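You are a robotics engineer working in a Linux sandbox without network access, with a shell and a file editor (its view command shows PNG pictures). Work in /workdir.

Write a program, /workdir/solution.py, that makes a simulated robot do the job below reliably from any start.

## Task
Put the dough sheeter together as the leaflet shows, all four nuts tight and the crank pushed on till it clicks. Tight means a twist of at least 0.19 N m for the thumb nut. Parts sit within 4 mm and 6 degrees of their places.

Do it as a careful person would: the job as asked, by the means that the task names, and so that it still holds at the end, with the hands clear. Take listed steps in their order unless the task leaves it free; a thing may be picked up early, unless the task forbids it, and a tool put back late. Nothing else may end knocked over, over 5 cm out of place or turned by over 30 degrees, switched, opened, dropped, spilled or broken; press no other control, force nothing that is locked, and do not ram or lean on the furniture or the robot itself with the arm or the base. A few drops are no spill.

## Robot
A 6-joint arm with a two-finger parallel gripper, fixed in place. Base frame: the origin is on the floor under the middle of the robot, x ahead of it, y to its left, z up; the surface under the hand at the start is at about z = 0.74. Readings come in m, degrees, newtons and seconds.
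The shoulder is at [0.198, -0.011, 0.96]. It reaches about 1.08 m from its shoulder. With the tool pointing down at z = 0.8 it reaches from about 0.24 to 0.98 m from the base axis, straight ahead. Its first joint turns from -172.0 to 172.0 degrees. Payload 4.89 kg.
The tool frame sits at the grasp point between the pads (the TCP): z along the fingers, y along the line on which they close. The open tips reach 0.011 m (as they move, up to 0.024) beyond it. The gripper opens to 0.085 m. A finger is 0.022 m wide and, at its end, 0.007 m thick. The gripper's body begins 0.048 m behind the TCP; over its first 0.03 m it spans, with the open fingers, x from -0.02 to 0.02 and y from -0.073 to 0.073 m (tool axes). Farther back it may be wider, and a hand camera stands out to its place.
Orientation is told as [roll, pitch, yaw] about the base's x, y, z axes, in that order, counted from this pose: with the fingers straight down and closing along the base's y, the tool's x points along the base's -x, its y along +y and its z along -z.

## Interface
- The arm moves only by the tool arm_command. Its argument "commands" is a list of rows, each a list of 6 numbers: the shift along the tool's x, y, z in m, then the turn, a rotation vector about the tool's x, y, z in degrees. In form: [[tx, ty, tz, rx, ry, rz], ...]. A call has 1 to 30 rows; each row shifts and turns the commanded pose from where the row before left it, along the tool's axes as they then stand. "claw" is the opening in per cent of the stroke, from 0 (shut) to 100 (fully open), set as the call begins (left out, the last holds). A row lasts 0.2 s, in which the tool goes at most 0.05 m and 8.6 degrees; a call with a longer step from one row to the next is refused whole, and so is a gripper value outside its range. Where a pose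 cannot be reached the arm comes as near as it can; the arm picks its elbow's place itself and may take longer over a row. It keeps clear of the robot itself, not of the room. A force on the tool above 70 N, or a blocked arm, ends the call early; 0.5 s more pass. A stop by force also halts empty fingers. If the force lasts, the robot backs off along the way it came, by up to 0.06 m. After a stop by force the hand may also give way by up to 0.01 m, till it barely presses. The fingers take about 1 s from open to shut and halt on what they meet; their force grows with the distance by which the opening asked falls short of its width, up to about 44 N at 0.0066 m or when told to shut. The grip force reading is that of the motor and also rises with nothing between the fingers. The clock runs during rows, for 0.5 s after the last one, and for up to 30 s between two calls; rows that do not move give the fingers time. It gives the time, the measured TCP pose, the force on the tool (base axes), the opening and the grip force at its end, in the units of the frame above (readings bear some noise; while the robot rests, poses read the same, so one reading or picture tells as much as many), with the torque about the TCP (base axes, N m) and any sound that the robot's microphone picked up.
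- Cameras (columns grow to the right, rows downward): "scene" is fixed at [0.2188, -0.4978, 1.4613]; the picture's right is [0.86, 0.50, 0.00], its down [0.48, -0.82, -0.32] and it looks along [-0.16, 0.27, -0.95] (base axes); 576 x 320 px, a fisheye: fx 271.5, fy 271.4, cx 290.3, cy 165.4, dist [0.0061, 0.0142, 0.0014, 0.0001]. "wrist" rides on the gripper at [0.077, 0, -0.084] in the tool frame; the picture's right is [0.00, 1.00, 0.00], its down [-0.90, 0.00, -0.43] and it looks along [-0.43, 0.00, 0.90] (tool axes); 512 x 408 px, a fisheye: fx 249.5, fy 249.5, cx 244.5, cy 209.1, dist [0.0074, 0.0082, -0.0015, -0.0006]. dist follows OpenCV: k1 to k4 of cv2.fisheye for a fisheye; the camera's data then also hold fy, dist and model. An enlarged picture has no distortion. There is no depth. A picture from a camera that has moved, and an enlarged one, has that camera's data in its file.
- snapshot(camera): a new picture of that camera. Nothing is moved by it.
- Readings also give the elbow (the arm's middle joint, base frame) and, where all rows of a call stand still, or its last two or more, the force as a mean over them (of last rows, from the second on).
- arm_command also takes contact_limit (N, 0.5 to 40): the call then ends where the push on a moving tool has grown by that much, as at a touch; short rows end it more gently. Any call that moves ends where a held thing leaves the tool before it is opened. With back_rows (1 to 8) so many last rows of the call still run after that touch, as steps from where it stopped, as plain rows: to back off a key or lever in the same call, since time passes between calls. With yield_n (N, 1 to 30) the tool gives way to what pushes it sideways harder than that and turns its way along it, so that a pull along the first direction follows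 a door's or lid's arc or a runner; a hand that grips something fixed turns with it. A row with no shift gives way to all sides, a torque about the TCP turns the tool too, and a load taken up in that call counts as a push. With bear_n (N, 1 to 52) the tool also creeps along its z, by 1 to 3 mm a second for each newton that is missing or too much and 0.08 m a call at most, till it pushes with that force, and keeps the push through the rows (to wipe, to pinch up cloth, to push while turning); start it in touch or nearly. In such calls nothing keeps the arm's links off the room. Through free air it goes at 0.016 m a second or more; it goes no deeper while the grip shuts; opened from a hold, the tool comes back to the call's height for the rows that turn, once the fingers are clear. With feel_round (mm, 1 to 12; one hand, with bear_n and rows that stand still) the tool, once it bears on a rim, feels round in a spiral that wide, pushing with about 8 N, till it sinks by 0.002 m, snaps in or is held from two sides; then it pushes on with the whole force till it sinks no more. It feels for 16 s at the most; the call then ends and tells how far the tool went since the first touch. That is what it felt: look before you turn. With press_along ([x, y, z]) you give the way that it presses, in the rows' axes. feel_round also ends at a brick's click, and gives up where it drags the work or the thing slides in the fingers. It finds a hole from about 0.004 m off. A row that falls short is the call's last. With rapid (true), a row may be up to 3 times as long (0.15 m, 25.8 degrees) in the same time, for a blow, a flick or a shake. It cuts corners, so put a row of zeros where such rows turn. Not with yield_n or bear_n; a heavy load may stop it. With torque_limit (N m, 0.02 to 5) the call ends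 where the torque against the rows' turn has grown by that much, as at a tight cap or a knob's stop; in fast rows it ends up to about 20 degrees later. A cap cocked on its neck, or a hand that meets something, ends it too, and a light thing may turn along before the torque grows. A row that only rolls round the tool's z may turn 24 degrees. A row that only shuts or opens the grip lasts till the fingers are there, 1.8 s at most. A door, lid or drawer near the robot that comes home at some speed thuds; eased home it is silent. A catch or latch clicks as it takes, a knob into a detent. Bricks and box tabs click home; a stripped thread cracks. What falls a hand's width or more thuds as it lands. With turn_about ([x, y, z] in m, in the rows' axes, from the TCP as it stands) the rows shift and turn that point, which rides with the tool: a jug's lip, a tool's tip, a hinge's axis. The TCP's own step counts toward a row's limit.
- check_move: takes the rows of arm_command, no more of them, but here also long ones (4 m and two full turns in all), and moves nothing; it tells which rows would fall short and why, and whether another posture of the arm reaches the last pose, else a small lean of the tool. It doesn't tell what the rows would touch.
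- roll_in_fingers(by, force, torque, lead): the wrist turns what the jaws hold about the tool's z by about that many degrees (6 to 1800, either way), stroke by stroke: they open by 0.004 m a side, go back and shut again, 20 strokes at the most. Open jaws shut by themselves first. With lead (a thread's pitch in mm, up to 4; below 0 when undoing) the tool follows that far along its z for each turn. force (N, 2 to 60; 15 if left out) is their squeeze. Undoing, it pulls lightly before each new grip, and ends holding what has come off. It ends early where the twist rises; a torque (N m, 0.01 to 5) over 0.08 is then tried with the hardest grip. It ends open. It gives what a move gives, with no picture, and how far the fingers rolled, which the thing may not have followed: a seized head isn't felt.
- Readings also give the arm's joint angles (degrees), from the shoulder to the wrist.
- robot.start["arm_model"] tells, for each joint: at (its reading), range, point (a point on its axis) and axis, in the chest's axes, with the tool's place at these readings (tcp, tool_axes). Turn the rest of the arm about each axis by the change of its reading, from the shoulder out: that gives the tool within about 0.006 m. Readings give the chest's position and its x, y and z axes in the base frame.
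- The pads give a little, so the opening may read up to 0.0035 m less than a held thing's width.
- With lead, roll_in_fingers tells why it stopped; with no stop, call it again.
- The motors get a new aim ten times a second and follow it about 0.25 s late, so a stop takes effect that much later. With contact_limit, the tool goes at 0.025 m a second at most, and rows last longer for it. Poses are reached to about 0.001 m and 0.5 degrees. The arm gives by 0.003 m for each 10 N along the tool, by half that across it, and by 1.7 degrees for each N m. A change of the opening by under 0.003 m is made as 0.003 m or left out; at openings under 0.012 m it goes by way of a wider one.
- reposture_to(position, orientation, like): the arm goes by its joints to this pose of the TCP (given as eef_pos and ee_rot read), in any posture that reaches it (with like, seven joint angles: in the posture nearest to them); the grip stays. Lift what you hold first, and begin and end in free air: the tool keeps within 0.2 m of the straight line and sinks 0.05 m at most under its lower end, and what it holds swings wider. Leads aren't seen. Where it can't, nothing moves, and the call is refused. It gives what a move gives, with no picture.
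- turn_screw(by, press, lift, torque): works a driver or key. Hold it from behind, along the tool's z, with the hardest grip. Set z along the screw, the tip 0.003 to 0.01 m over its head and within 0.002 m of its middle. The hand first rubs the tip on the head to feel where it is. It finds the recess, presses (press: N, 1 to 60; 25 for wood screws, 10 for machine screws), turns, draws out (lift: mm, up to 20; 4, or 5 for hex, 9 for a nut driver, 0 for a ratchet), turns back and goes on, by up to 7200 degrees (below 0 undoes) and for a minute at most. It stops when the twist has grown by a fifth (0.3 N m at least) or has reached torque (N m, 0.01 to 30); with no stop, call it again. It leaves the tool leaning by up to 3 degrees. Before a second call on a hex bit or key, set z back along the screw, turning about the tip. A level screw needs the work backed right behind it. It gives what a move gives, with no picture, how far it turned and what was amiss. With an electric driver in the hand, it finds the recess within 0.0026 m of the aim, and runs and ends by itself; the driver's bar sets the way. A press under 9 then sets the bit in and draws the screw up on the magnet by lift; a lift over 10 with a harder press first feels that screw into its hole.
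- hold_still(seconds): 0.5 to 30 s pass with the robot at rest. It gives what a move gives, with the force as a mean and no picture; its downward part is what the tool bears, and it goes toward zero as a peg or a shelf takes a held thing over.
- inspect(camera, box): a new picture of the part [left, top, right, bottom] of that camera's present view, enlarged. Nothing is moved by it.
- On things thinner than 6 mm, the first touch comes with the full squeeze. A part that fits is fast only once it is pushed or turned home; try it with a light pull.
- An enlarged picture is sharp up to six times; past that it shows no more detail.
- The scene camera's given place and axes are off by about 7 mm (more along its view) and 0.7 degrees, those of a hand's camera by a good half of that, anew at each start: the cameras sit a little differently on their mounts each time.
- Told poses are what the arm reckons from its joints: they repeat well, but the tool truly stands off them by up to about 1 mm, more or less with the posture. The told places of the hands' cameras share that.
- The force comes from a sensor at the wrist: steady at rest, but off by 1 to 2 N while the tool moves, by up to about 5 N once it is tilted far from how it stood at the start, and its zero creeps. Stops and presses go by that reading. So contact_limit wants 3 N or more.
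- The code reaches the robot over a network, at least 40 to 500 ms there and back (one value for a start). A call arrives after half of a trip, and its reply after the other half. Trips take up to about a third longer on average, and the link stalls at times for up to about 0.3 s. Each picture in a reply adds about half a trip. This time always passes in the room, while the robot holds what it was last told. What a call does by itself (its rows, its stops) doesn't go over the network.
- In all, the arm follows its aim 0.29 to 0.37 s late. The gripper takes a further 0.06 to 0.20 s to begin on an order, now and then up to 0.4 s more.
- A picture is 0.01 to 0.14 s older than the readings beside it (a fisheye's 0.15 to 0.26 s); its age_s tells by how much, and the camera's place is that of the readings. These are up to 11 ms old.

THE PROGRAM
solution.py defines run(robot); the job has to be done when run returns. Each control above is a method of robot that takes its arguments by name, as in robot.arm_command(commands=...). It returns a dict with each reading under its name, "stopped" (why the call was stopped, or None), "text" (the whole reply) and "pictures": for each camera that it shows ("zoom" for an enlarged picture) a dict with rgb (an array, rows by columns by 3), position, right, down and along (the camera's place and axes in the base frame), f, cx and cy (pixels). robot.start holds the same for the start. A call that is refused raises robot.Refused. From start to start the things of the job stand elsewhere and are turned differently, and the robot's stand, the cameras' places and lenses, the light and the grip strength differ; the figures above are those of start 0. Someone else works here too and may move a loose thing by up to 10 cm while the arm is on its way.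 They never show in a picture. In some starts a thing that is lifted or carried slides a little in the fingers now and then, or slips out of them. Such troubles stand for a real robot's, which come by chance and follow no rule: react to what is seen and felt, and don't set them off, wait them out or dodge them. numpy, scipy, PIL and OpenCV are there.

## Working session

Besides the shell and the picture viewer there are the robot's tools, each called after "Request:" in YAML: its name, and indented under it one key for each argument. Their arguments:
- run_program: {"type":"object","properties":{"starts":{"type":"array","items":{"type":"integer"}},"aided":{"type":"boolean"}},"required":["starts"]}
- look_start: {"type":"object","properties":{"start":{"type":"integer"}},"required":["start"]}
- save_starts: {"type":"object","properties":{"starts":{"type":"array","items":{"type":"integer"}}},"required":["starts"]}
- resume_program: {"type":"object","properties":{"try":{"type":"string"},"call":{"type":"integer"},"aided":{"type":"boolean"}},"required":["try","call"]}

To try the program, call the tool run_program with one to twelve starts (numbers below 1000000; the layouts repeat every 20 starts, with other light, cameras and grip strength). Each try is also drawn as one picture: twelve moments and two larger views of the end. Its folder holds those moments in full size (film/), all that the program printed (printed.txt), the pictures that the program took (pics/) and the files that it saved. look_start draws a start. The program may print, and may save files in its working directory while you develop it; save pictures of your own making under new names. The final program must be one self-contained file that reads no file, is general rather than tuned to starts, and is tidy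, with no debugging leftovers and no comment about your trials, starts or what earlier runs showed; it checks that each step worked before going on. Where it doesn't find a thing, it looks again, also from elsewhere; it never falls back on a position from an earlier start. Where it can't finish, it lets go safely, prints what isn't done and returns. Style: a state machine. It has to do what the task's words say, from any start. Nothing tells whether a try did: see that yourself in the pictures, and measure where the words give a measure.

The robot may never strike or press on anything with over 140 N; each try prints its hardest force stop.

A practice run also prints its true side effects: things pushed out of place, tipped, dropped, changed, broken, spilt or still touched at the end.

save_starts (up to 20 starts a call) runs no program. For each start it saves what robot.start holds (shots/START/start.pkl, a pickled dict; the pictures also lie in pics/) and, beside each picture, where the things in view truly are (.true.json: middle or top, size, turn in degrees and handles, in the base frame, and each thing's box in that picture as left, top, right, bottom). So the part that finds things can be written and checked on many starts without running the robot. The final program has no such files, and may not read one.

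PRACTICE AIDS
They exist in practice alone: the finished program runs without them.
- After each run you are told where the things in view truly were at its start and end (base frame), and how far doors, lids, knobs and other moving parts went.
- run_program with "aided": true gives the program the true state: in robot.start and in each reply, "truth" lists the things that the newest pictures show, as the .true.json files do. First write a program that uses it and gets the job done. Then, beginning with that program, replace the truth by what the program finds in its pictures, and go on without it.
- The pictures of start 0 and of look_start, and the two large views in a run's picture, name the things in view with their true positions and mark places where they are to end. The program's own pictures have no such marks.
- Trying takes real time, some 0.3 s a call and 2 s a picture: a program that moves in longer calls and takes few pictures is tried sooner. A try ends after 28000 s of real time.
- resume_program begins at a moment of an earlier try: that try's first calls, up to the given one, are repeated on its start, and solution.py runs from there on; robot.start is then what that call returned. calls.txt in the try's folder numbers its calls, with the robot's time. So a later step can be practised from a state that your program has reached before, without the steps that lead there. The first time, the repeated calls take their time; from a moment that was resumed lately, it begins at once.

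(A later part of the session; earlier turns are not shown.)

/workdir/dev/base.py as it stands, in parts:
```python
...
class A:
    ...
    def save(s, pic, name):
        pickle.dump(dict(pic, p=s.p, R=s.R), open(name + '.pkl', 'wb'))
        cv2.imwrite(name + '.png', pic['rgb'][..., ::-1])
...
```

Request:
run_program:
  starts: [41,44,47,49,50,55,57,59,60,62,72,74]

```text
start 41: the program ran to its end; ended at 1430 s after 467 calls; force stops 0; side effects: none; picture: runs/030_start41/film.png
truly, at the start (base frame, m): sheeter frame middle [0.442, -0.438, 0.811], turned -130.0 degrees; short bearing block middle [0.432, -0.249, 0.752], turned 114.0 degrees; tall bearing block middle [0.185, -0.376, 0.763], turned 80.0 degrees; clamp bar middle [0.517, -0.294, 0.751], turned -122.0 degrees; short bearing block middle [0.136, -0.479, 0.752], turned -35.0 degrees; tall bearing block middle [0.302, -0.569, 0.763], turned -179.0 degrees; clamp bar middle [0.24, -0.733, 0.751], turned 96.0 degrees; white roller middle [0.624, -0.133, 0.771], turned -15.0 degrees; blue roller middle [0.541, -0.117, 0.771], turned -15.0 degrees; green dough table middle [0.775, -0.366, 0.753], turned -76.0 degrees; white dough table middle [0.165, -0.636, 0.753], turned -131.0 degrees; finger guard middle [0.03, -0.574, 0.756], turned -136.0 degrees; thumb nut middle [0.392, -0.601, 0.749], turned 75.0 degrees; thumb nut middle [0.63, -0.297, 0.749], turned -64.0 degrees; thumb nut middle [0.624, -0.471, 0.749], turned 102.0 degrees; thumb nut middle [0.251, -0.489, 0.749], turned 141.0 degrees
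truly, at the end (base frame, m): sheeter frame middle [0.442, -0.438, 0.811], turned -130.0 degrees; short bearing block middle [0.492, -0.378, 0.797], turned 50.0 degrees; tall bearing block middle [0.391, -0.497, 0.833], turned 50.0 degrees; clamp bar middle [0.492, -0.378, 0.868], turned -130.0 degrees; short bearing block middle [0.391, -0.497, 0.797], turned 50.0 degrees; tall bearing block middle [0.492, -0.378, 0.833], turned -130.0 degrees; clamp bar middle [0.391, -0.498, 0.868], turned 50.0 degrees; white roller middle [0.443, -0.435, 0.802], turned -40.0 degrees; blue roller middle [0.44, -0.439, 0.849], turned 140.0 degrees; green dough table middle [0.493, -0.482, 0.831], turned 50.0 degrees; white dough table middle [0.39, -0.394, 0.831], turned -130.0 degrees; finger guard middle [0.441, -0.438, 0.885], turned -130.0 degrees; thumb nut middle [0.413, -0.516, 0.878], turned 158.0 degrees; thumb nut middle [0.47, -0.36, 0.878], turned -86.0 degrees; thumb nut middle [0.514, -0.397, 0.878], turned 80.0 degrees; thumb nut middle [0.369, -0.479, 0.878], turned -176.0 degrees
The dough sheeter is put together.

start 44: the program ran to its end; ended at 1475 s after 430 calls; force stops 0; side effects: none; picture: runs/030_start44/film.png
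truly, at the start (base frame, m): sheeter frame middle [0.499, -0.506, 0.811], turned -77.0 degrees; short bearing block middle [0.556, -0.283, 0.752], turned -137.0 degrees; tall bearing block middle [0.381, -0.279, 0.763], turned 53.0 degrees; clamp bar middle [0.77, -0.358, 0.751], turned 146.0 degrees; short bearing block middle [0.258, -0.403, 0.752], turned -59.0 degrees; tall bearing block middle [0.174, -0.431, 0.763], turned -68.0 degrees; clamp bar middle [0.387, -0.664, 0.751], turned -2.0 degrees; white roller middle [0.657, -0.119, 0.771], turned -45.0 degrees; blue roller middle [0.592, -0.065, 0.771], turned -45.0 degrees; green dough table middle [0.681, -0.295, 0.753], turned -122.0 degrees; white dough table middle [0.22, -0.672, 0.753], turned -135.0 degrees; finger guard middle [0.119, -0.596, 0.756], turned 24.0 degrees; thumb nut middle [0.517, -0.226, 0.749], turned 89.0 degrees; thumb nut middle [0.714, -0.464, 0.749], turned 36.0 degrees; thumb nut middle [0.337, -0.813, 0.749], turned 74.0 degrees; thumb nut middle [0.33, -0.567, 0.749], turned 132.0 degrees
truly, at the end (base frame, m): sheeter frame middle [0.499, -0.506, 0.811], turned -77.0 degrees; tall bearing block middle [0.48, -0.429, 0.833], turned 103.0 degrees; clamp bar middle [0.517, -0.581, 0.868], turned 104.0 degrees; clamp bar middle [0.48, -0.43, 0.868], turned -76.0 degrees; white roller middle [0.497, -0.501, 0.802], turned 13.0 degrees; blue roller middle [0.499, -0.507, 0.849], turned -167.0 degrees; green dough table middle [0.565, -0.489, 0.831], turned 103.0 degrees; white dough table middle [0.433, -0.521, 0.831], turned -77.0 degrees; finger guard middle [0.498, -0.506, 0.885], turned 103.0 degrees; thumb nut middle [0.509, -0.423, 0.878], turned 141.0 degrees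; thumb nut middle [0.452, -0.436, 0.878], turned 76.0 degrees; thumb nut middle [0.545, -0.575, 0.878], turned 161.0 degrees; thumb nut middle [0.488, -0.588, 0.878], turned -156.0 degrees; sheeter crank middle [0.529, -0.636, 0.816], turned -168.0 degrees; sheeter leaflet middle [0.719, -0.67, 0.873], turned -136.0 degrees
The dough sheeter is put together.

start 47: the program ran to its end; ended at 1415 s after 489 calls; force stops 0; side effects: none; picture: runs/030_start47/film.png
truly, at the start (base frame, m): sheeter frame middle [0.449, -0.462, 0.811], turned -134.0 degrees; short bearing block middle [0.781, -0.389, 0.752], turned 100.0 degrees; tall bearing block middle [0.58, -0.383, 0.763], turned -67.0 degrees; clamp bar middle [0.388, -0.299, 0.751], turned 178.0 degrees; short bearing block middle [0.456, -0.667, 0.752], turned -123.0 degrees; tall bearing block middle [0.282, -0.558, 0.763], turned -27.0 degrees; clamp bar middle [0.335, -0.619, 0.751], turned 142.0 degrees; white roller middle [0.589, -0.198, 0.771], turned -47.0 degrees; blue roller middle [0.527, -0.141, 0.771], turned -47.0 degrees; green dough table middle [0.687, -0.285, 0.753], turned 46.0 degrees; white dough table middle [0.166, -0.764, 0.753], turned -116.0 degrees; finger guard middle [0.049, -0.667, 0.756], turned 43.0 degrees; thumb nut middle [0.696, -0.448, 0.749], turned -42.0 degrees; thumb nut middle [0.797, -0.331, 0.749], turned 147.0 degrees; thumb nut middle [0.289, -0.685, 0.749], turned -12.0 degrees; thumb nut middle [0.344, -0.744, 0.749], turned 34.0 degrees
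truly, at the end (base frame, m): sheeter frame middle [0.449, -0.462, 0.811], turned -134.0 degrees; short bearing block middle [0.395, -0.518, 0.797], turned 46.0 degrees; tall bearing block middle [0.503, -0.405, 0.833], turned 46.0 degrees; clamp bar middle [0.503, -0.405, 0.868], turned 46.0 degrees; short bearing block middle [0.503, -0.405, 0.797], turned -134.0 degrees; tall bearing block middle [0.395, -0.517, 0.833], turned -134.0 degrees; clamp bar middle [0.395, -0.517, 0.868], turned 46.0 degrees; white roller middle [0.452, -0.458, 0.802], turned -44.0 degrees; blue roller middle [0.448, -0.463, 0.849], turned 136.0 degrees; green dough table middle [0.499, -0.508, 0.831], turned 46.0 degrees; white dough table middle [0.4, -0.415, 0.831], turned -134.0 degrees; finger guard middle [0.449, -0.461, 0.885], turned 46.0 degrees; thumb nut middle [0.524, -0.425, 0.878], turned -59.0 degrees; thumb nut middle [0.482, -0.385, 0.878], turned 141.0 degrees; thumb nut middle [0.374, -0.498, 0.878], turned 24.0 degrees; thumb nut middle [0.416, -0.538, 0.878], turned 68.0 degrees
Setback: the arm was stopped: stopped in row 10: the held thing left the tool; the commanded pose is now the measured one
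The dough sheeter is put together.

start 49: the program ran to its end; ended at 1359 s after 429 calls; force stops 0; side effects: none; picture: runs/030_start49/film.png
truly, at the start (base frame, m): sheeter frame middle [0.47, -0.47, 0.811], turned -135.0 degrees; short bearing block middle [0.682, -0.444, 0.752], turned -85.0 degrees; tall bearing block middle [0.278, -0.498, 0.763], turned -28.0 degrees; clamp bar middle [0.569, -0.337, 0.751], turned -108.0 degrees; short bearing block middle [0.447, -0.669, 0.752], turned 139.0 degrees; tall bearing block middle [0.444, -0.298, 0.763], turned -129.0 degrees; clamp bar middle [0.381, -0.617, 0.751], turned -138.0 degrees; white roller middle [0.662, -0.138, 0.771], turned -28.0 degrees; blue roller middle [0.585, -0.105, 0.771], turned -28.0 degrees; green dough table middle [0.725, -0.276, 0.753], turned 43.0 degrees; white dough table middle [0.205, -0.793, 0.753], turned -131.0 degrees; finger guard middle [0.165, -0.583, 0.756], turned -25.0 degrees; thumb nut middle [0.562, -0.558, 0.749], turned -137.0 degrees; thumb nut middle [0.769, -0.438, 0.749], turned -163.0 degrees; thumb nut middle [0.352, -0.681, 0.749], turned -137.0 degrees; thumb nut middle [0.634, -0.503, 0.749], turned 48.0 degrees
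truly, at the end (base frame, m): sheeter frame middle [0.47, -0.47, 0.811], turned -135.0 degrees; short bearing block middle [0.525, -0.415, 0.797], turned -135.0 degrees; tall bearing block middle [0.415, -0.525, 0.833], turned 45.0 degrees; clamp bar middle [0.526, -0.415, 0.868], turned -135.0 degrees; short bearing block middle [0.415, -0.525, 0.797], turned -135.0 degrees; tall bearing block middle [0.525, -0.415, 0.833], turned -135.0 degrees; clamp bar middle [0.416, -0.525, 0.868], turned 45.0 degrees; white roller middle [0.473, -0.467, 0.802], turned -45.0 degrees; blue roller middle [0.469, -0.471, 0.849], turned 135.0 degrees; green dough table middle [0.519, -0.518, 0.831], turned 45.0 degrees; white dough table middle [0.423, -0.423, 0.831], turned -135.0 degrees; finger guard middle [0.47, -0.47, 0.885], turned -135.0 degrees; thumb nut middle [0.395, -0.505, 0.878], turned 9.0 degrees; thumb nut middle [0.505, -0.394, 0.878], turned -170.0 degrees; thumb nut middle [0.436, -0.546, 0.878], turned -125.0 degrees; thumb nut middle [0.546, -0.435, 0.878], turned 62.0 degrees
The dough sheeter is put together.

start 50: the program ran to its end; ended at 1428 s after 431 calls; force stops 0; side effects: none; picture: runs/030_start50/film.png
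truly, at the start (base frame, m): sheeter frame middle [0.518, -0.399, 0.811], turned -135.0 degrees; short bearing block middle [0.688, -0.477, 0.752], turned -160.0 degrees; tall bearing block middle [0.539, -0.216, 0.763], turned 155.0 degrees; clamp bar middle [0.711, -0.22, 0.751], turned -76.0 degrees; short bearing block middle [0.311, -0.308, 0.752], turned -23.0 degrees; tall bearing block middle [0.322, -0.391, 0.763], turned 146.0 degrees; clamp bar middle [0.502, -0.628, 0.751], turned 39.0 degrees; white roller middle [0.679, -0.124, 0.771], turned -44.0 degrees; blue roller middle [0.614, -0.071, 0.771], turned -44.0 degrees; green dough table middle [0.864, -0.178, 0.753], turned 120.0 degrees; white dough table middle [0.197, -0.57, 0.753], turned 149.0 degrees; finger guard middle [0.363, -0.698, 0.756], turned 166.0 degrees; thumb nut middle [0.653, -0.303, 0.749], turned -73.0 degrees; thumb nut middle [0.735, -0.422, 0.749], turned -89.0 degrees; thumb nut middle [0.54, -0.562, 0.749], turned -4.0 degrees; thumb nut middle [0.432, -0.593, 0.749], turned 75.0 degrees
truly, at the end (base frame, m): sheeter frame middle [0.519, -0.399, 0.811], turned -135.0 degrees; short bearing block middle [0.573, -0.344, 0.797], turned -135.0 degrees; tall bearing block middle [0.574, -0.344, 0.833], turned -135.0 degrees; clamp bar middle [0.574, -0.344, 0.868], turned -135.0 degrees; short bearing block middle [0.463, -0.454, 0.797], turned 45.0 degrees; tall bearing block middle [0.464, -0.455, 0.833], turned -135.0 degrees; clamp bar middle [0.464, -0.455, 0.868], turned 45.0 degrees; white roller middle [0.522, -0.396, 0.802], turned -45.0 degrees; blue roller middle [0.517, -0.401, 0.849], turned 135.0 degrees; green dough table middle [0.567, -0.448, 0.831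], turned 45.0 degrees; white dough table middle [0.471, -0.352, 0.831], turned -135.0 degrees; finger guard middle [0.519, -0.399, 0.885], turned 45.0 degrees; thumb nut middle [0.594, -0.365, 0.878], turned -27.0 degrees; thumb nut middle [0.553, -0.324, 0.878], turned -105.0 degrees; thumb nut middle [0.484, -0.475, 0.878], turned 30.0 degrees; thumb nut middle [0.443, -0.434, 0.878], turned 83.0 degrees
The dough sheeter is put together.

start 55: the program ran to its end; ended at 1487 s after 497 calls; force stops 0; side effects: none; picture: runs/030_start55/film.png
truly, at the start (base frame, m): sheeter frame middle [0.638, -0.407, 0.811], turned 45.0 degrees; short bearing block middle [0.509, -0.302, 0.752], turned 106.0 degrees; tall bearing block middle [0.328, -0.43, 0.763], turned -75.0 degrees; clamp bar middle [0.421, -0.283, 0.751], turned -140.0 degrees; short bearing block middle [0.312, -0.523, 0.752], turned -128.0 degrees; tall bearing block middle [0.467, -0.457, 0.763], turned -131.0 degrees; clamp bar middle [0.515, -0.677, 0.751], turned -180.0 degrees; white roller middle [0.742, -0.159, 0.771], turned -48.0 degrees; blue roller middle [0.681, -0.102, 0.771], turned -48.0 degrees; green dough table middle [0.782, -0.256, 0.753], turned 43.0 degrees; white dough table middle [0.405, -0.812, 0.753], turned -62.0 degrees; finger guard middle [0.21, -0.614, 0.756], turned 26.0 degrees; thumb nut middle [0.888, -0.349, 0.749], turned -34.0 degrees; thumb nut middle [0.551, -0.238, 0.749], turned -101.0 degrees; thumb nut middle [0.494, -0.539, 0.749], turned -118.0 degrees; thumb nut middle [0.413, -0.602, 0.749], turned -70.0 degrees
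truly, at the end (base frame, m): sheeter frame middle [0.638, -0.407, 0.811], turned 45.0 degrees; short bearing block middle [0.583, -0.462, 0.797], turned 45.0 degrees; tall bearing block middle [0.693, -0.351, 0.833], turned -135.0 degrees; clamp bar middle [0.693, -0.352, 0.868], turned 45.0 degrees; short bearing block middle [0.693, -0.351, 0.797], turned -135.0 degrees; tall bearing block middle [0.582, -0.462, 0.833], turned -135.0 degrees; clamp bar middle [0.583, -0.462, 0.868], turned 45.0 degrees; white roller middle [0.635, -0.409, 0.802], turned 135.0 degrees; blue roller middle [0.639, -0.405, 0.849], turned -45.0 degrees; green dough table middle [0.59, -0.359, 0.831], turned -135.0 degrees; white dough table middle [0.685, -0.455, 0.831], turned 45.0 degrees; finger guard middle [0.638, -0.407, 0.885], turned 45.0 degrees; thumb nut middle [0.713, -0.372, 0.878], turned -89.0 degrees; thumb nut middle [0.672, -0.331, 0.878], turned -122.0 degrees; thumb nut middle [0.562, -0.441, 0.878], turned -108.0 degrees; thumb nut middle [0.603, -0.482, 0.878], turned -75.0 degrees
Setback: the arm was stopped: stopped in row 8: the held thing left the tool; the commanded pose is now the measured one
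Setback: the arm was stopped: stopped in row 10: the held thing left the tool; the commanded pose is now the measured one
The dough sheeter is put together.

start 57: the program ran to its end; ended at 1447 s after 430 calls; force stops 0; side effects: none; picture: runs/030_start57/film.png
truly, at the start (base frame, m): sheeter frame middle [0.588, -0.49, 0.811], turned -148.0 degrees; short bearing block middle [0.632, -0.319, 0.752], turned -54.0 degrees; tall bearing block middle [0.754, -0.437, 0.763], turned -33.0 degrees; clamp bar middle [0.543, -0.249, 0.751], turned -72.0 degrees; short bearing block middle [0.573, -0.711, 0.752], turned -95.0 degrees; tall bearing block middle [0.403, -0.583, 0.763], turned -105.0 degrees; clamp bar middle [0.473, -0.648, 0.751], turned -160.0 degrees; white roller middle [0.789, -0.158, 0.771], turned -29.0 degrees; blue roller middle [0.711, -0.124, 0.771], turned -29.0 degrees; green dough table middle [0.944, -0.287, 0.753], turned -75.0 degrees; white dough table middle [0.255, -0.763, 0.753], turned 44.0 degrees; finger guard middle [0.159, -0.695, 0.756], turned -147.0 degrees; thumb nut middle [0.805, -0.399, 0.749], turned 99.0 degrees; thumb nut middle [0.753, -0.321, 0.749], turned 81.0 degrees; thumb nut middle [0.639, -0.652, 0.749], turned 45.0 degrees; thumb nut middle [0.376, -0.795, 0.749], turned 164.0 degrees
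truly, at the end (base frame, m): sheeter frame middle [0.588, -0.49, 0.811], turned -148.0 degrees; short bearing block middle [0.654, -0.449, 0.797], turned -148.0 degrees; tall bearing block middle [0.655, -0.449, 0.833], turned 32.0 degrees; clamp bar middle [0.654, -0.449, 0.868], turned 32.0 degrees; short bearing block middle [0.521, -0.531, 0.797], turned -149.0 degrees; tall bearing block middle [0.522, -0.531, 0.833], turned -148.0 degrees; clamp bar middle [0.522, -0.531, 0.868], turned 32.0 degrees; white roller middle [0.591, -0.488, 0.802], turned -58.0 degrees; blue roller middle [0.586, -0.491, 0.849], turned 122.0 degrees; green dough table middle [0.623, -0.548, 0.831], turned 31.0 degrees; white dough table middle [0.552, -0.432, 0.831], turned -148.0 degrees; finger guard middle [0.588, -0.49, 0.885], turned 32.0 degrees; thumb nut middle [0.67, -0.474, 0.878], turned 71.0 degrees; thumb nut middle [0.639, -0.424, 0.878], turned 50.0 degrees; thumb nut middle [0.506, -0.506, 0.878], turned 33.0 degrees; thumb nut middle [0.537, -0.556, 0.878], turned 148.0 degrees
The dough sheeter is put together.

start 59: the program ran to its end; ended at 1301 s after 434 calls; force stops 0; side effects: none; picture: runs/030_start59/film.png
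truly, at the start (base frame, m): sheeter frame middle [0.434, -0.428, 0.811], turned -133.0 degrees; short bearing block middle [0.449, -0.08, 0.752], turned 29.0 degrees; tall bearing block middle [0.392, -0.191, 0.763], turned -150.0 degrees; clamp bar middle [0.632, -0.248, 0.751], turned -30.0 degrees; short bearing block middle [0.303, -0.554, 0.752], turned 4.0 degrees; tall bearing block middle [0.051, -0.491, 0.763], turned 50.0 degrees; clamp bar middle [0.248, -0.411, 0.751], turned 114.0 degrees; white roller middle [0.601, -0.178, 0.771], turned -50.0 degrees; blue roller middle [0.542, -0.117, 0.771], turned -50.0 degrees; green dough table middle [0.804, -0.242, 0.753], turned -108.0 degrees; white dough table middle [0.171, -0.619, 0.753], turned 57.0 degrees; finger guard middle [0.088, -0.541, 0.756], turned -135.0 degrees; thumb nut middle [0.377, -0.582, 0.749], turned 118.0 degrees; thumb nut middle [0.493, -0.569, 0.749], turned -123.0 degrees; thumb nut middle [0.396, -0.638, 0.749], turned -161.0 degrees; thumb nut middle [0.145, -0.399, 0.749], turned -121.0 degrees
truly, at the end (base frame, m): sheeter frame middle [0.434, -0.428, 0.811], turned -133.0 degrees; short bearing block middle [0.381, -0.485, 0.797], turned 47.0 degrees; tall bearing block middle [0.487, -0.371, 0.833], turned -133.0 degrees; clamp bar middle [0.487, -0.371, 0.868], turned -133.0 degrees; short bearing block middle [0.487, -0.371, 0.797], turned 47.0 degrees; tall bearing block middle [0.381, -0.485, 0.833], turned 47.0 degrees; clamp bar middle [0.381, -0.485, 0.868], turned 47.0 degrees; white roller middle [0.436, -0.425, 0.802], turned -43.0 degrees; blue roller middle [0.432, -0.429, 0.849], turned 137.0 degrees; green dough table middle [0.483, -0.474, 0.831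], turned 47.0 degrees; white dough table middle [0.384, -0.383, 0.831], turned -133.0 degrees; finger guard middle [0.434, -0.428, 0.885], turned -133.0 degrees; thumb nut middle [0.359, -0.466, 0.878], turned -163.0 degrees; thumb nut middle [0.508, -0.391, 0.878], turned -113.0 degrees; thumb nut middle [0.466, -0.351, 0.878], turned -147.0 degrees; thumb nut middle [0.402, -0.505, 0.878], turned -86.0 degrees
The dough sheeter is put together.

start 60: the program ran to its end; ended at 1516 s after 497 calls; force stops 0; side effects: none; picture: runs/030_start60/film.png
truly, at the start (base frame, m): sheeter frame middle [0.435, -0.435, 0.811], turned -135.0 degrees; short bearing block middle [0.428, -0.219, 0.752], turned -39.0 degrees; tall bearing block middle [0.493, -0.039, 0.763], turned -130.0 degrees; clamp bar middle [0.74, -0.402, 0.751], turned 49.0 degrees; short bearing block middle [0.24, -0.409, 0.752], turned -55.0 degrees; tall bearing block middle [0.291, -0.813, 0.763], turned 27.0 degrees; clamp bar middle [0.375, -0.247, 0.751], turned 63.0 degrees; white roller middle [0.59, -0.154, 0.771], turned -49.0 degrees; blue roller middle [0.53, -0.095, 0.771], turned -49.0 degrees; green dough table middle [0.671, -0.22, 0.753], turned 39.0 degrees; white dough table middle [0.278, -0.607, 0.753], turned -141.0 degrees; finger guard middle [0.072, -0.566, 0.756], turned 55.0 degrees; thumb nut middle [0.581, -0.326, 0.749], turned -2.0 degrees; thumb nut middle [0.693, -0.34, 0.749], turned -17.0 degrees; thumb nut middle [0.263, -0.471, 0.749], turned 44.0 degrees; sheeter crank middle [0.301, -0.292, 0.751], turned -36.0 degrees
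truly, at the end (base frame, m): sheeter frame middle [0.435, -0.435, 0.811], turned -135.0 degrees; short bearing block middle [0.49, -0.38, 0.797], turned 45.0 degrees; tall bearing block middle [0.38, -0.49, 0.833], turned -135.0 degrees; clamp bar middle [0.38, -0.49, 0.868], turned -135.0 degrees; short bearing block middle [0.379, -0.49, 0.797], turned 45.0 degrees; tall bearing block middle [0.49, -0.379, 0.833], turned 45.0 degrees; clamp bar middle [0.49, -0.38, 0.868], turned 45.0 degrees; white roller middle [0.437, -0.433, 0.802], turned -45.0 degrees; blue roller middle [0.433, -0.436, 0.849], turned 135.0 degrees; green dough table middle [0.483, -0.482, 0.831], turned 45.0 degrees; white dough table middle [0.387, -0.387, 0.831], turned -135.0 degrees; finger guard middle [0.435, -0.435, 0.885], turned 45.0 degrees; thumb nut middle [0.51, -0.4, 0.878], turned -32.0 degrees; thumb nut middle [0.4, -0.51, 0.878], turned -40.0 degrees; thumb nut middle [0.469, -0.359, 0.878], turned -126.0 degrees; thumb nut middle [0.359, -0.469, 0.878], turned 101.0 degrees
Setback: the short block was not gripped
Setback: the arm was stopped: stopped in row 5: the held thing left the tool; the commanded pose is now the measured one
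The dough sheeter is put together.

start 62: the program ran to its end; ended at 1437 s after 461 calls; force stops 0; side effects: none; picture: runs/030_start62/film.png
truly, at the start (base frame, m): sheeter frame middle [0.611, -0.574, 0.811], turned -46.0 degrees; short bearing block middle [0.573, -0.328, 0.752], turned -116.0 degrees; tall bearing block middle [0.642, -0.401, 0.763], turned -152.0 degrees; clamp bar middle [0.704, -0.465, 0.751], turned -139.0 degrees; short bearing block middle [0.227, -0.53, 0.752], turned 161.0 degrees; tall bearing block middle [0.396, -0.511, 0.763], turned -10.0 degrees; clamp bar middle [0.412, -0.88, 0.751], turned -56.0 degrees; white roller middle [0.735, -0.185, 0.771], turned -40.0 degrees; blue roller middle [0.667, -0.136, 0.771], turned -40.0 degrees; green dough table middle [0.841, -0.257, 0.753], turned 49.0 degrees; white dough table middle [0.297, -0.733, 0.753], turned 53.0 degrees; finger guard middle [0.13, -0.707, 0.756], turned 55.0 degrees; thumb nut middle [0.418, -0.4, 0.749], turned -139.0 degrees; thumb nut middle [0.738, -0.406, 0.749], turned -155.0 degrees; thumb nut middle [0.341, -0.42, 0.749], turned -66.0 degrees; thumb nut middle [0.39, -0.6, 0.749], turned 14.0 degrees
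truly, at the end (base frame, m): sheeter frame middle [0.611, -0.574, 0.811], turned -46.0 degrees; tall bearing block middle [0.557, -0.517, 0.833], turned 134.0 degrees; clamp bar middle [0.558, -0.517, 0.868], turned 133.0 degrees; clamp bar middle [0.665, -0.63, 0.868], turned -47.0 degrees; white roller middle [0.609, -0.569, 0.802], turned 44.0 degrees; blue roller middle [0.613, -0.574, 0.849], turned -136.0 degrees; green dough table middle [0.661, -0.526, 0.831], turned 134.0 degrees; white dough table middle [0.563, -0.621, 0.831], turned -46.0 degrees; finger guard middle [0.611, -0.573, 0.885], turned 133.0 degrees; thumb nut middle [0.537, -0.537, 0.878], turned 143.0 degrees; thumb nut middle [0.579, -0.497, 0.878], turned 100.0 degrees; thumb nut middle [0.686, -0.61, 0.878], turned -150.0 degrees; thumb nut middle [0.644, -0.65, 0.878], turned -72.0 degrees; sheeter crank middle [0.713, -0.661, 0.819], turned 44.0 degrees; sheeter leaflet middle [0.702, -0.818, 0.873], turned -139.0 degrees
The dough sheeter is put together.

start 72: the program ran to its end; ended at 1307 s after 442 calls; force stops 0; side effects: none; picture: runs/030_start72/film.png
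truly, at the start (base frame, m): sheeter frame middle [0.383, -0.435, 0.811], turned -135.0 degrees; short bearing block middle [0.339, -0.248, 0.752], turned -156.0 degrees; tall bearing block middle [0.521, -0.36, 0.763], turned -50.0 degrees; clamp bar middle [0.6, -0.383, 0.751], turned -2.0 degrees; short bearing block middle [0.117, -0.528, 0.752], turned 100.0 degrees; tall bearing block middle [0.201, -0.401, 0.763], turned -32.0 degrees; clamp bar middle [0.201, -0.49, 0.751], turned -153.0 degrees; white roller middle [0.55, -0.094, 0.771], turned -35.0 degrees; blue roller middle [0.478, -0.051, 0.771], turned -35.0 degrees; green dough table middle [0.692, -0.192, 0.753], turned -38.0 degrees; white dough table middle [0.243, -0.694, 0.753], turned -79.0 degrees; finger guard middle [-0.011, -0.522, 0.756], turned -128.0 degrees; thumb nut middle [0.578, -0.228, 0.749], turned 19.0 degrees; thumb nut middle [0.479, -0.258, 0.749], turned 92.0 degrees; thumb nut middle [0.404, -0.605, 0.749], turned 74.0 degrees; thumb nut middle [0.07, -0.695, 0.749], turned -124.0 degrees
truly, at the end (base frame, m): sheeter frame middle [0.383, -0.434, 0.811], turned -135.0 degrees; short bearing block middle [0.439, -0.38, 0.797], turned -135.0 degrees; tall bearing block middle [0.439, -0.379, 0.833], turned 45.0 degrees; clamp bar middle [0.439, -0.38, 0.868], turned -135.0 degrees; short bearing block middle [0.328, -0.49, 0.797], turned -135.0 degrees; tall bearing block middle [0.328, -0.489, 0.833], turned 45.0 degrees; clamp bar middle [0.328, -0.49, 0.868], turned 45.0 degrees; white roller middle [0.387, -0.431, 0.802], turned -45.0 degrees; blue roller middle [0.382, -0.436, 0.849], turned 135.0 degrees; green dough table middle [0.431, -0.483, 0.831],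 turned 45.0 degrees; white dough table middle [0.336, -0.386, 0.831], turned -135.0 degrees; finger guard middle [0.384, -0.435, 0.885], turned -135.0 degrees; thumb nut middle [0.418, -0.359, 0.878], turned 1.0 degrees; thumb nut middle [0.459, -0.4, 0.878], turned 70.0 degrees; thumb nut middle [0.307, -0.469, 0.878], turned 107.0 degrees; thumb nut middle [0.348, -0.51, 0.878], turned -91.0 degrees
The dough sheeter is put together.

start 74: the program ran to its end; ended at 1605 s after 501 calls; force stops 0; side effects: none; picture: runs/030_start74/film.png
truly, at the start (base frame, m): sheeter frame middle [0.413, -0.465, 0.811], turned 55.0 degrees; short bearing block middle [0.103, -0.39, 0.752], turned 129.0 degrees; tall bearing block middle [0.388, -0.26, 0.763], turned 130.0 degrees; clamp bar middle [0.311, -0.271, 0.751], turned 143.0 degrees; short bearing block middle [0.08, -0.443, 0.752], turned -32.0 degrees; tall bearing block middle [0.261, -0.684, 0.763], turned -24.0 degrees; clamp bar middle [0.187, -0.48, 0.751], turned -21.0 degrees; white roller middle [0.494, -0.15, 0.771], turned -46.0 degrees; blue roller middle [0.43, -0.095, 0.771], turned -46.0 degrees; green dough table middle [0.774, -0.262, 0.753], turned 13.0 degrees; white dough table middle [0.125, -0.646, 0.753], turned -115.0 degrees; finger guard middle [-0.017, -0.546, 0.756], turned -168.0 degrees; thumb nut middle [0.625, -0.381, 0.749], turned 27.0 degrees; thumb nut middle [0.616, -0.293, 0.749], turned -62.0 degrees; thumb nut middle [0.291, -0.61, 0.749], turned 121.0 degrees; thumb nut middle [0.345, -0.702, 0.749], turned -163.0 degrees
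truly, at the end (base frame, m): sheeter frame middle [0.413, -0.465, 0.811], turned 55.0 degrees; short bearing block middle [0.368, -0.529, 0.797], turned -125.0 degrees; tall bearing block middle [0.458, -0.402, 0.833], turned 54.0 degrees; clamp bar middle [0.458, -0.401, 0.868], turned 55.0 degrees; short bearing block middle [0.459, -0.402, 0.797], turned 55.0 degrees; tall bearing block middle [0.368, -0.529, 0.833], turned 55.0 degrees; clamp bar middle [0.369, -0.529, 0.868], turned -126.0 degrees; white roller middle [0.411, -0.469, 0.802], turned 145.0 degrees; blue roller middle [0.414, -0.464, 0.849], turned -35.0 degrees; green dough table middle [0.358, -0.425, 0.831], turned -125.0 degrees; white dough table middle [0.469, -0.505, 0.831], turned 55.0 degrees; finger guard middle [0.414, -0.465, 0.885], turned -125.0 degrees; thumb nut middle [0.482, -0.418, 0.878], turned 21.0 degrees; thumb nut middle [0.435, -0.385, 0.878], turned -82.0 degrees; thumb nut middle [0.344, -0.512, 0.878], turned 165.0 degrees; thumb nut middle [0.392, -0.545, 0.878], turned -154.0 degrees
Setback: the arm was stopped: stopped in row 5: the held thing left the tool; the commanded pose is now the measured one
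The dough sheeter is put together.
```

View /workdir/runs/030_start44/film.png

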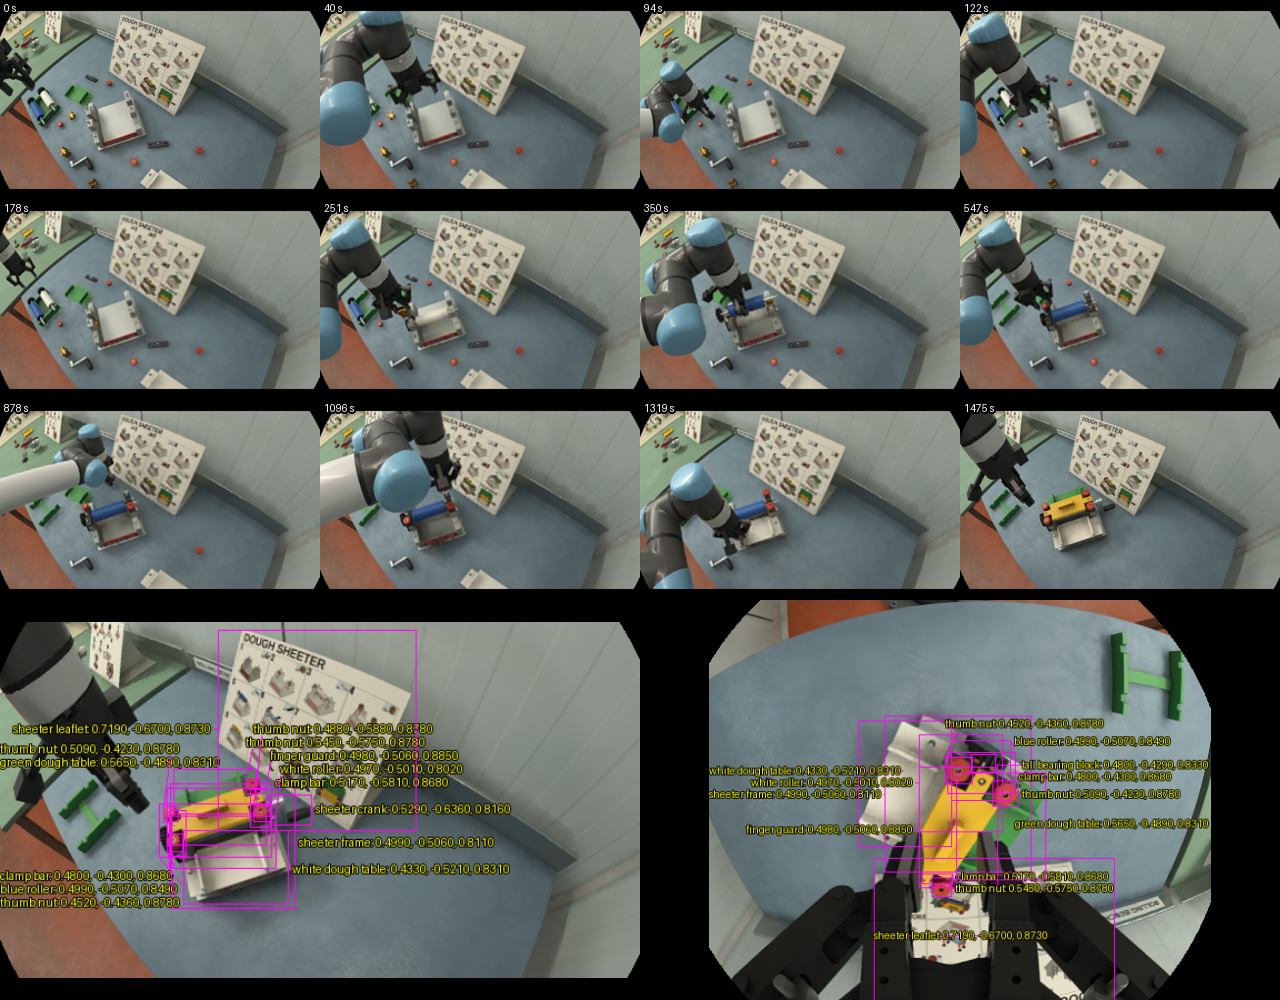

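```bash
cd /workdir && ls runs/030_start44 runs/030_start44/film && tail -30 runs/030_start44/calls.txt | cut -c1-260 && cat runs/030_start44/printed.txt
```

```text
runs/030_start44:
calls.txt
film
film.png
pics
printed.txt
solution.py

runs/030_start44/film:
00_0s.png
01_40s.png
02_94s.png
03_122s.png
04_178s.png
05_251s.png
06_350s.png
07_547s.png
08_878s.png
09_1096s.png
10_1319s.png
11_1475s.png
401 1415.3 s arm_command
402 1417.5 s arm_command
403 1419.3 s arm_command
404 1420.7 s hold_still
405 1421.1 s inspect
406 1425.5 s arm_command
407 1426.8 s hold_still
408 1427.2 s inspect
409 1429.8 s arm_command
410 1431.1 s hold_still
411 1431.5 s inspect
412 1436.3 s arm_command
413 1438.9 s arm_command
414 1440.9 s arm_command
415 1445.9 s arm_command
416 1451.1 s arm_command
417 1452.5 s hold_still
418 1452.8 s inspect
419 1454.2 s snapshot
420 1456.2 s arm_command
421 1458.8 s arm_command
422 1461.1 s arm_command
423 1462.3 s arm_command
424 1464.1 s arm_command
425 1466.3 s arm_command
426 1469.1 s hold_still
427 1469.5 s inspect
428 1472.9 s arm_command
429 1474.3 s hold_still
430 1474.6 s inspect
The dough sheeter is put together.
```

```bash
cd /workdir && python3 - <<'E'
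from PIL import Image, ImageDraw
import glob
S=[41,44,47,49,50,55,57,59,60,62,72,74]
ims=[]
for s in S:
    f=sorted(glob.glob(f'runs/030_start{s}/film/11_*.png'))[0]
    im=Image.open(f).convert('RGB'); print(s,im.size)
    d=ImageDraw.Draw(im); d.text((4,4),str(s),fill='yellow')
    ims.append(im)
w,h=ims[0].size
M=Image.new('RGB',(w*3,h*4))
for i,im in enumerate(ims): M.paste(im,((i%3)*w,(i//3)*h))
M.save('/tmp/ends030.png'); print(M.size)
E
grep -n "click\|snap" solution.py | head -20; grep -n "TIGHT\|torque" solution.py | head -20
```

```text
41 (640, 400)
44 (640, 400)
47 (640, 400)
49 (640, 400)
50 (640, 400)
55 (640, 400)
57 (640, 400)
59 (640, 400)
60 (640, 400)
62 (640, 400)
72 (640, 400)
74 (640, 400)
(1920, 1600)
1003:    def heard_click(self):
1004:        return any("snap" in line.partition("heard")[2] for line in self.text.splitlines())
1080:    def snapshot(self):
1081:        return self._view(self.robot.snapshot(camera="wrist")["pictures"]["wrist"])
1157:        return self.arm.snapshot()
1818:        if not step.hides_frame and not bench.track_frame([arm.snapshot(), close], [self.load()]):
1842:        self.fastened = step.kind is CRANK and self.arm.heard_click
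1862:        """Push the crank harder and harder till it clicks."""
1868:                self.fastened = arm.heard_click
1067:    def roll(self, degrees, pitch, torque):
1068:        """Turn what is between the fingers down a thread; tells whether the torque was reached."""
1069:        self.read(self.robot.roll_in_fingers(by=degrees, lead=pitch / MM, torque=torque))
1071:        return "rose to the torque" in self.text
```

View /tmp/ends030.png

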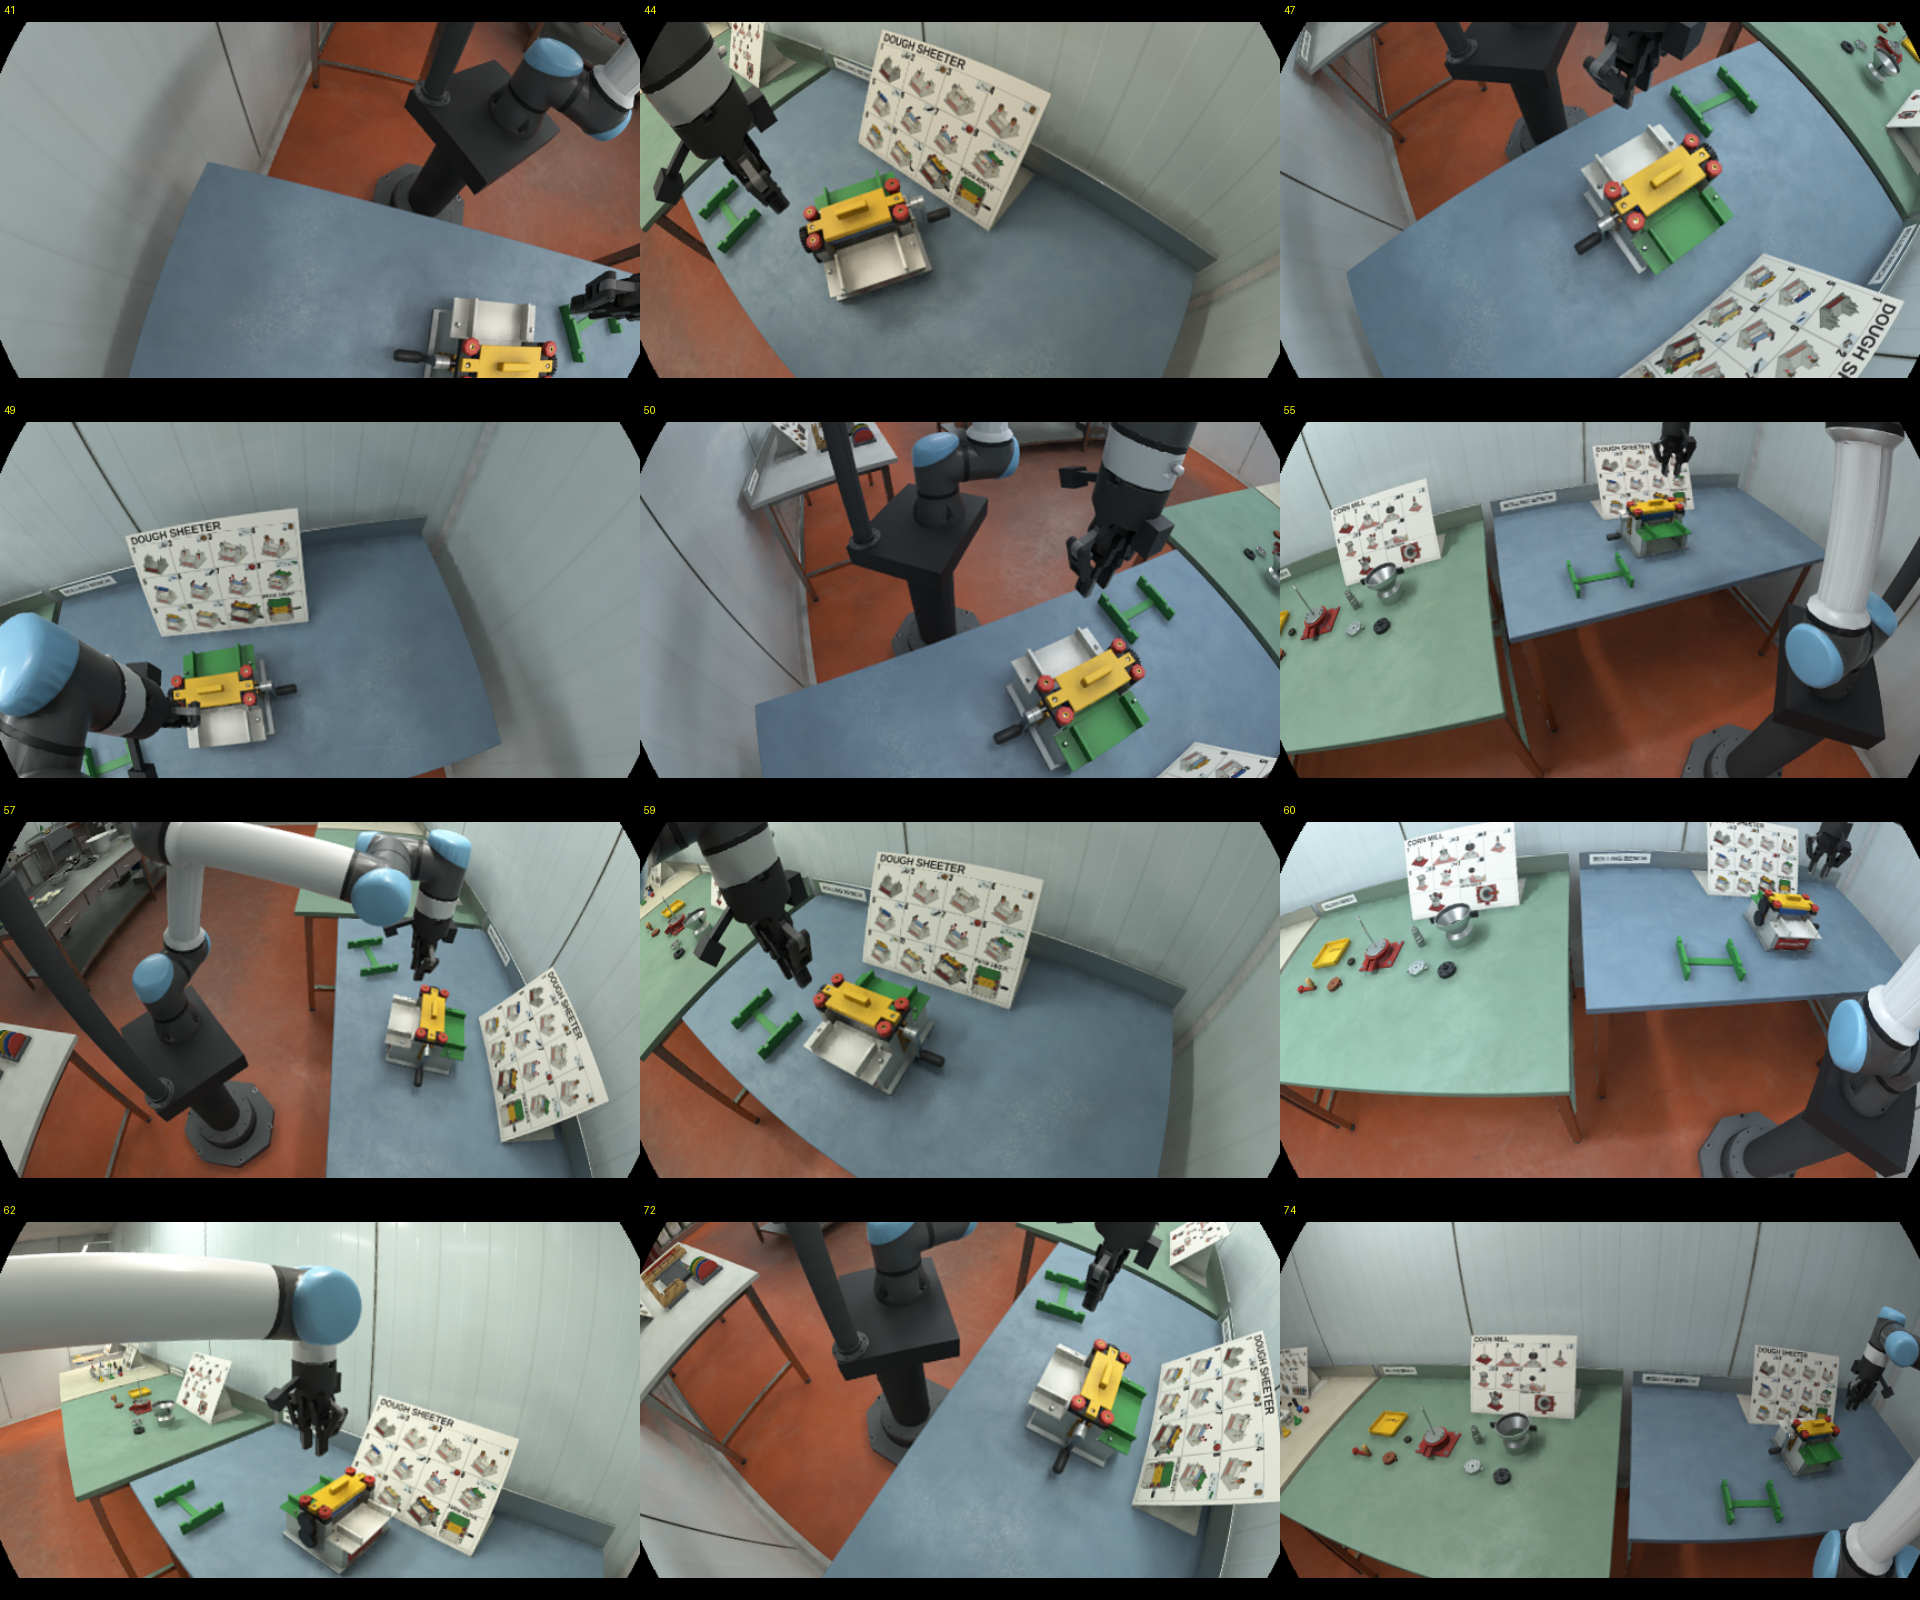

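```bash
cd /workdir && ls runs/030_start60/pics | grep png | tail -8 && python3 - <<'E'
from PIL import Image, ImageDraw
import glob
fs=sorted(glob.glob('runs/030_start60/pics/*.png'))[-6:]
M=Image.new('RGB',(1500,800))
for i,f in enumerate(fs):
    im=Image.open(f).convert('RGB'); im.thumbnail((500,400))
    ImageDraw.Draw(im).text((4,4),f.split('/')[-1],fill='yellow')
    M.paste(im,((i%3)*500,(i//3)*400))
M.save('/tmp/end60.png')
E
sed -n 1835,1984p solution.py
```

```text
519_wrist.png
525_zoom.png
528_zoom.png
531_zoom.png
539_zoom.png
540_wrist.png
548_zoom.png
551_zoom.png
    def feel_round(self):
        """The part has stopped short, as on a rim: feel for the way in."""
        self.arm.feel_round(self.bench.frame.place[:3, :3] @ self.step.way, 10)
        return self.check_depth

    def check_depth(self):
        step = self.step
        self.fastened = step.kind is CRANK and self.arm.heard_click
        if self.left_to_go() > step.slack + 0.0025 or not self.holding():
            self.see_held()
        if self.left_to_go() > step.slack + 0.003:
            self.misses += 1
            return self.feel_round if self.misses % 2 else self.back_out
        if step.kind is CRANK:
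            return self.push_home
        self.let_go()
        return self.tighten if step.kind is NUT else self.check_part

    def back_out(self):
        """The part did not go in: draw it out and look again; if that has not helped, take a new grip."""
        way = self.bench.frame.place[:3, :3] @ self.step.way
        out = shift(*-way * max(self.step.entry + 0.005 - self.left_to_go(), 0.005)) @ self.arm.aim
        hover = self.put_pose(self.step.entry + HOVER, self.step.berth)
        self.arm.move(self.arm.links.leaned_in(out), hover, step=0.008)
        return self.carry if self.misses % 4 else self.set_down

    def push_home(self):
        """Push the crank harder and harder till it clicks."""
        arm, way = self.arm, self.bench.frame.place[:3, :3] @ self.step.way
        seat = shift(*way * self.left_to_go()) @ arm.tool
        for beyond in (0.003, 0.007, 0.011, 0.015, 0.019):
            if not self.fastened:
                arm.try_move(shift(*way * beyond) @ seat, step=0.0015, contact_limit=40)
                self.fastened = arm.heard_click
        arm.try_move(arm.tool, step=0.003)
        if not self.fastened:
            self.misses += 2
            return self.back_out
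        self.let_go()
        return self.check_part

    def turning_pose(self, height):
        """Where the hand turns the step's nut when that is so high on its stud; its jaws lie across the bar."""
        goal = self.bench.frame.place @ self.step.short_of(height)
        tools = [goal @ turn("z", yaw) @ TURNING_GRIP.tool for yaw in (90, -90)]
        return min(tools, key=lambda tool: abs(self.arm.links.solve(tool)[2]))

    def tighten(self):
        """See how high the nut stands on its stud and turn it down, till it is tight on the bar."""
        arm, bench = self.arm, self.bench
        nuts = [Thing(NUT, bench.frame.place @ self.step.short_of(height * MM)) for height in (0, 2, 4, 6, 8)]
        arm.rest()
        view = arm.zoom(nuts[2].corners, 30)
        nut = best_of(nut.fitted([view], (0.4 * MM, 0.4 * MM, 2 * MM, 0, 0, 0), (2 * MM, MM, 0.6 * MM), bench.sheeter)
                      for nut in nuts)
        height = self.step.left_to_go(inverse(bench.frame.place) @ nut.place)
        if nut.score < FAINT:
            return self.look_around
        if self.fastened and height < 2 * MM:
            return self.check_part
        arm.move_exactly(self.turning_pose(height))
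        self.fastened = arm.roll(1080, THREAD_PITCH, NUT_TORQUE)
        return self.tighten

    # -------- states: checking

    def seen_in_place(self, step, view):
        """The step's part as the picture shows it in its place, or None. The crank may have swung round."""
        bench, goal = self.bench, self.bench.frame.place @ step.goal
        others = [thing for thing in bench.sheeter if np.linalg.norm((thing.place - goal)[:3, 3]) > 0.005
                  or thing.kind is not step.kind]
        rolls = range(0, 360, 10) if step.kind is CRANK else (0,)
        part = best_of(Thing(step.kind, goal @ turn("x", roll)).fitted(
            [view], (MM, MM, MM, 1, 1, 1), (3 * MM, 1.5 * MM, MM), others) for roll in rolls)
        return part if part.score > DOUBTFUL and step.is_met_by(inverse(bench.frame.place) @ part.place) else None

    def check_part(self):
        self.rise()
        self.arm.rest(2.0 if self.step.kind is CRANK else 0.5)
        part = self.seen_in_place(self.step, self.arm.zoom(self.part.corners, 30))
        if part is None:
            return self.look_around
        self.part.become(part)
        return self.complete

    def complete(self):
        bench, step = self.bench, self.todo.pop(0)
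        bench.loose.remove(self.part)
        bench.fitted.append((step.kind, inverse(bench.frame.place) @ self.part.place if step.kind is CRANK
                             else step.goal))
        self.part, self.plan, self.fastened, self.planner.failed = None, None, False, []
        self.setbacks = self.misses = self.states = 0
        return self.choose_part if self.todo else self.finish

    def finish(self):
        """Take the hand well clear and see that the parts which merely lie on their pins are still there."""
        bench = self.bench
        bench.go_and_rest(bench.poses_round(bench.frame.middle, 0.3)[1])
        view = self.arm.zoom(bench.frame.corners)
        bench.track_frame([view])
        while self.unchecked:
            step = self.unchecked.pop()
            if self.seen_in_place(step, view) is None:
                self.todo, self.part = [step], Thing(step.kind, bench.frame.place @ step.goal)
                bench.fitted = [part for part in bench.fitted if part[0] is not step.kind]
                bench.loose.append(self.part)
                return self.look_around
        print("The dough sheeter is put together.")
        return None

    # -------- states: after a setback

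    def recover(self):
        arm = self.arm
        arm.rest()
        arm.aim = arm.tool
        self.bench.change_viewpoints()
        if self.bench.outline is None:
            return self.get_bearings
        if not self.todo:
            return self.finish
        if self.held is not None and self.holding():
            self.bench.frame_in_doubt = self.plan.lay is None
            return self.set_down
        if self.held is not None:
            self.let_go()
        elif self.plan:
            self.planner.failed.append(self.plan.place @ self.plan.grip.tool)
        if self.way_up(arm.aim):
            arm.move(arm.links.drawn_in(backed_off(arm.aim, 0.03), 0.002), step=0.01)
        return self.look_around if self.part else self.choose_part

    def lower_and_let_go(self):
        """Lower the part where it is, till it touches something."""
        height = self.load().corners[:, 2].min() - self.bench.z
        self.arm.try_move(raised(self.arm.aim, -height), step=0.005, contact_limit=4)
        self.let_go()

    def give_up(self):
        """Put down what is held, take the hand clear and tell what is left."""
        for put_down in (self.set_down, self.lower_and_let_go):
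            if self.held is not None and self.holding():
                self.attempt(put_down)
        if self.bench.frame:
            self.attempt(self.rise)
        print("Not done: " + (", ".join(step.kind.name for step in self.todo) or "the last check"))


def run(robot):
    Job(robot).run()
```

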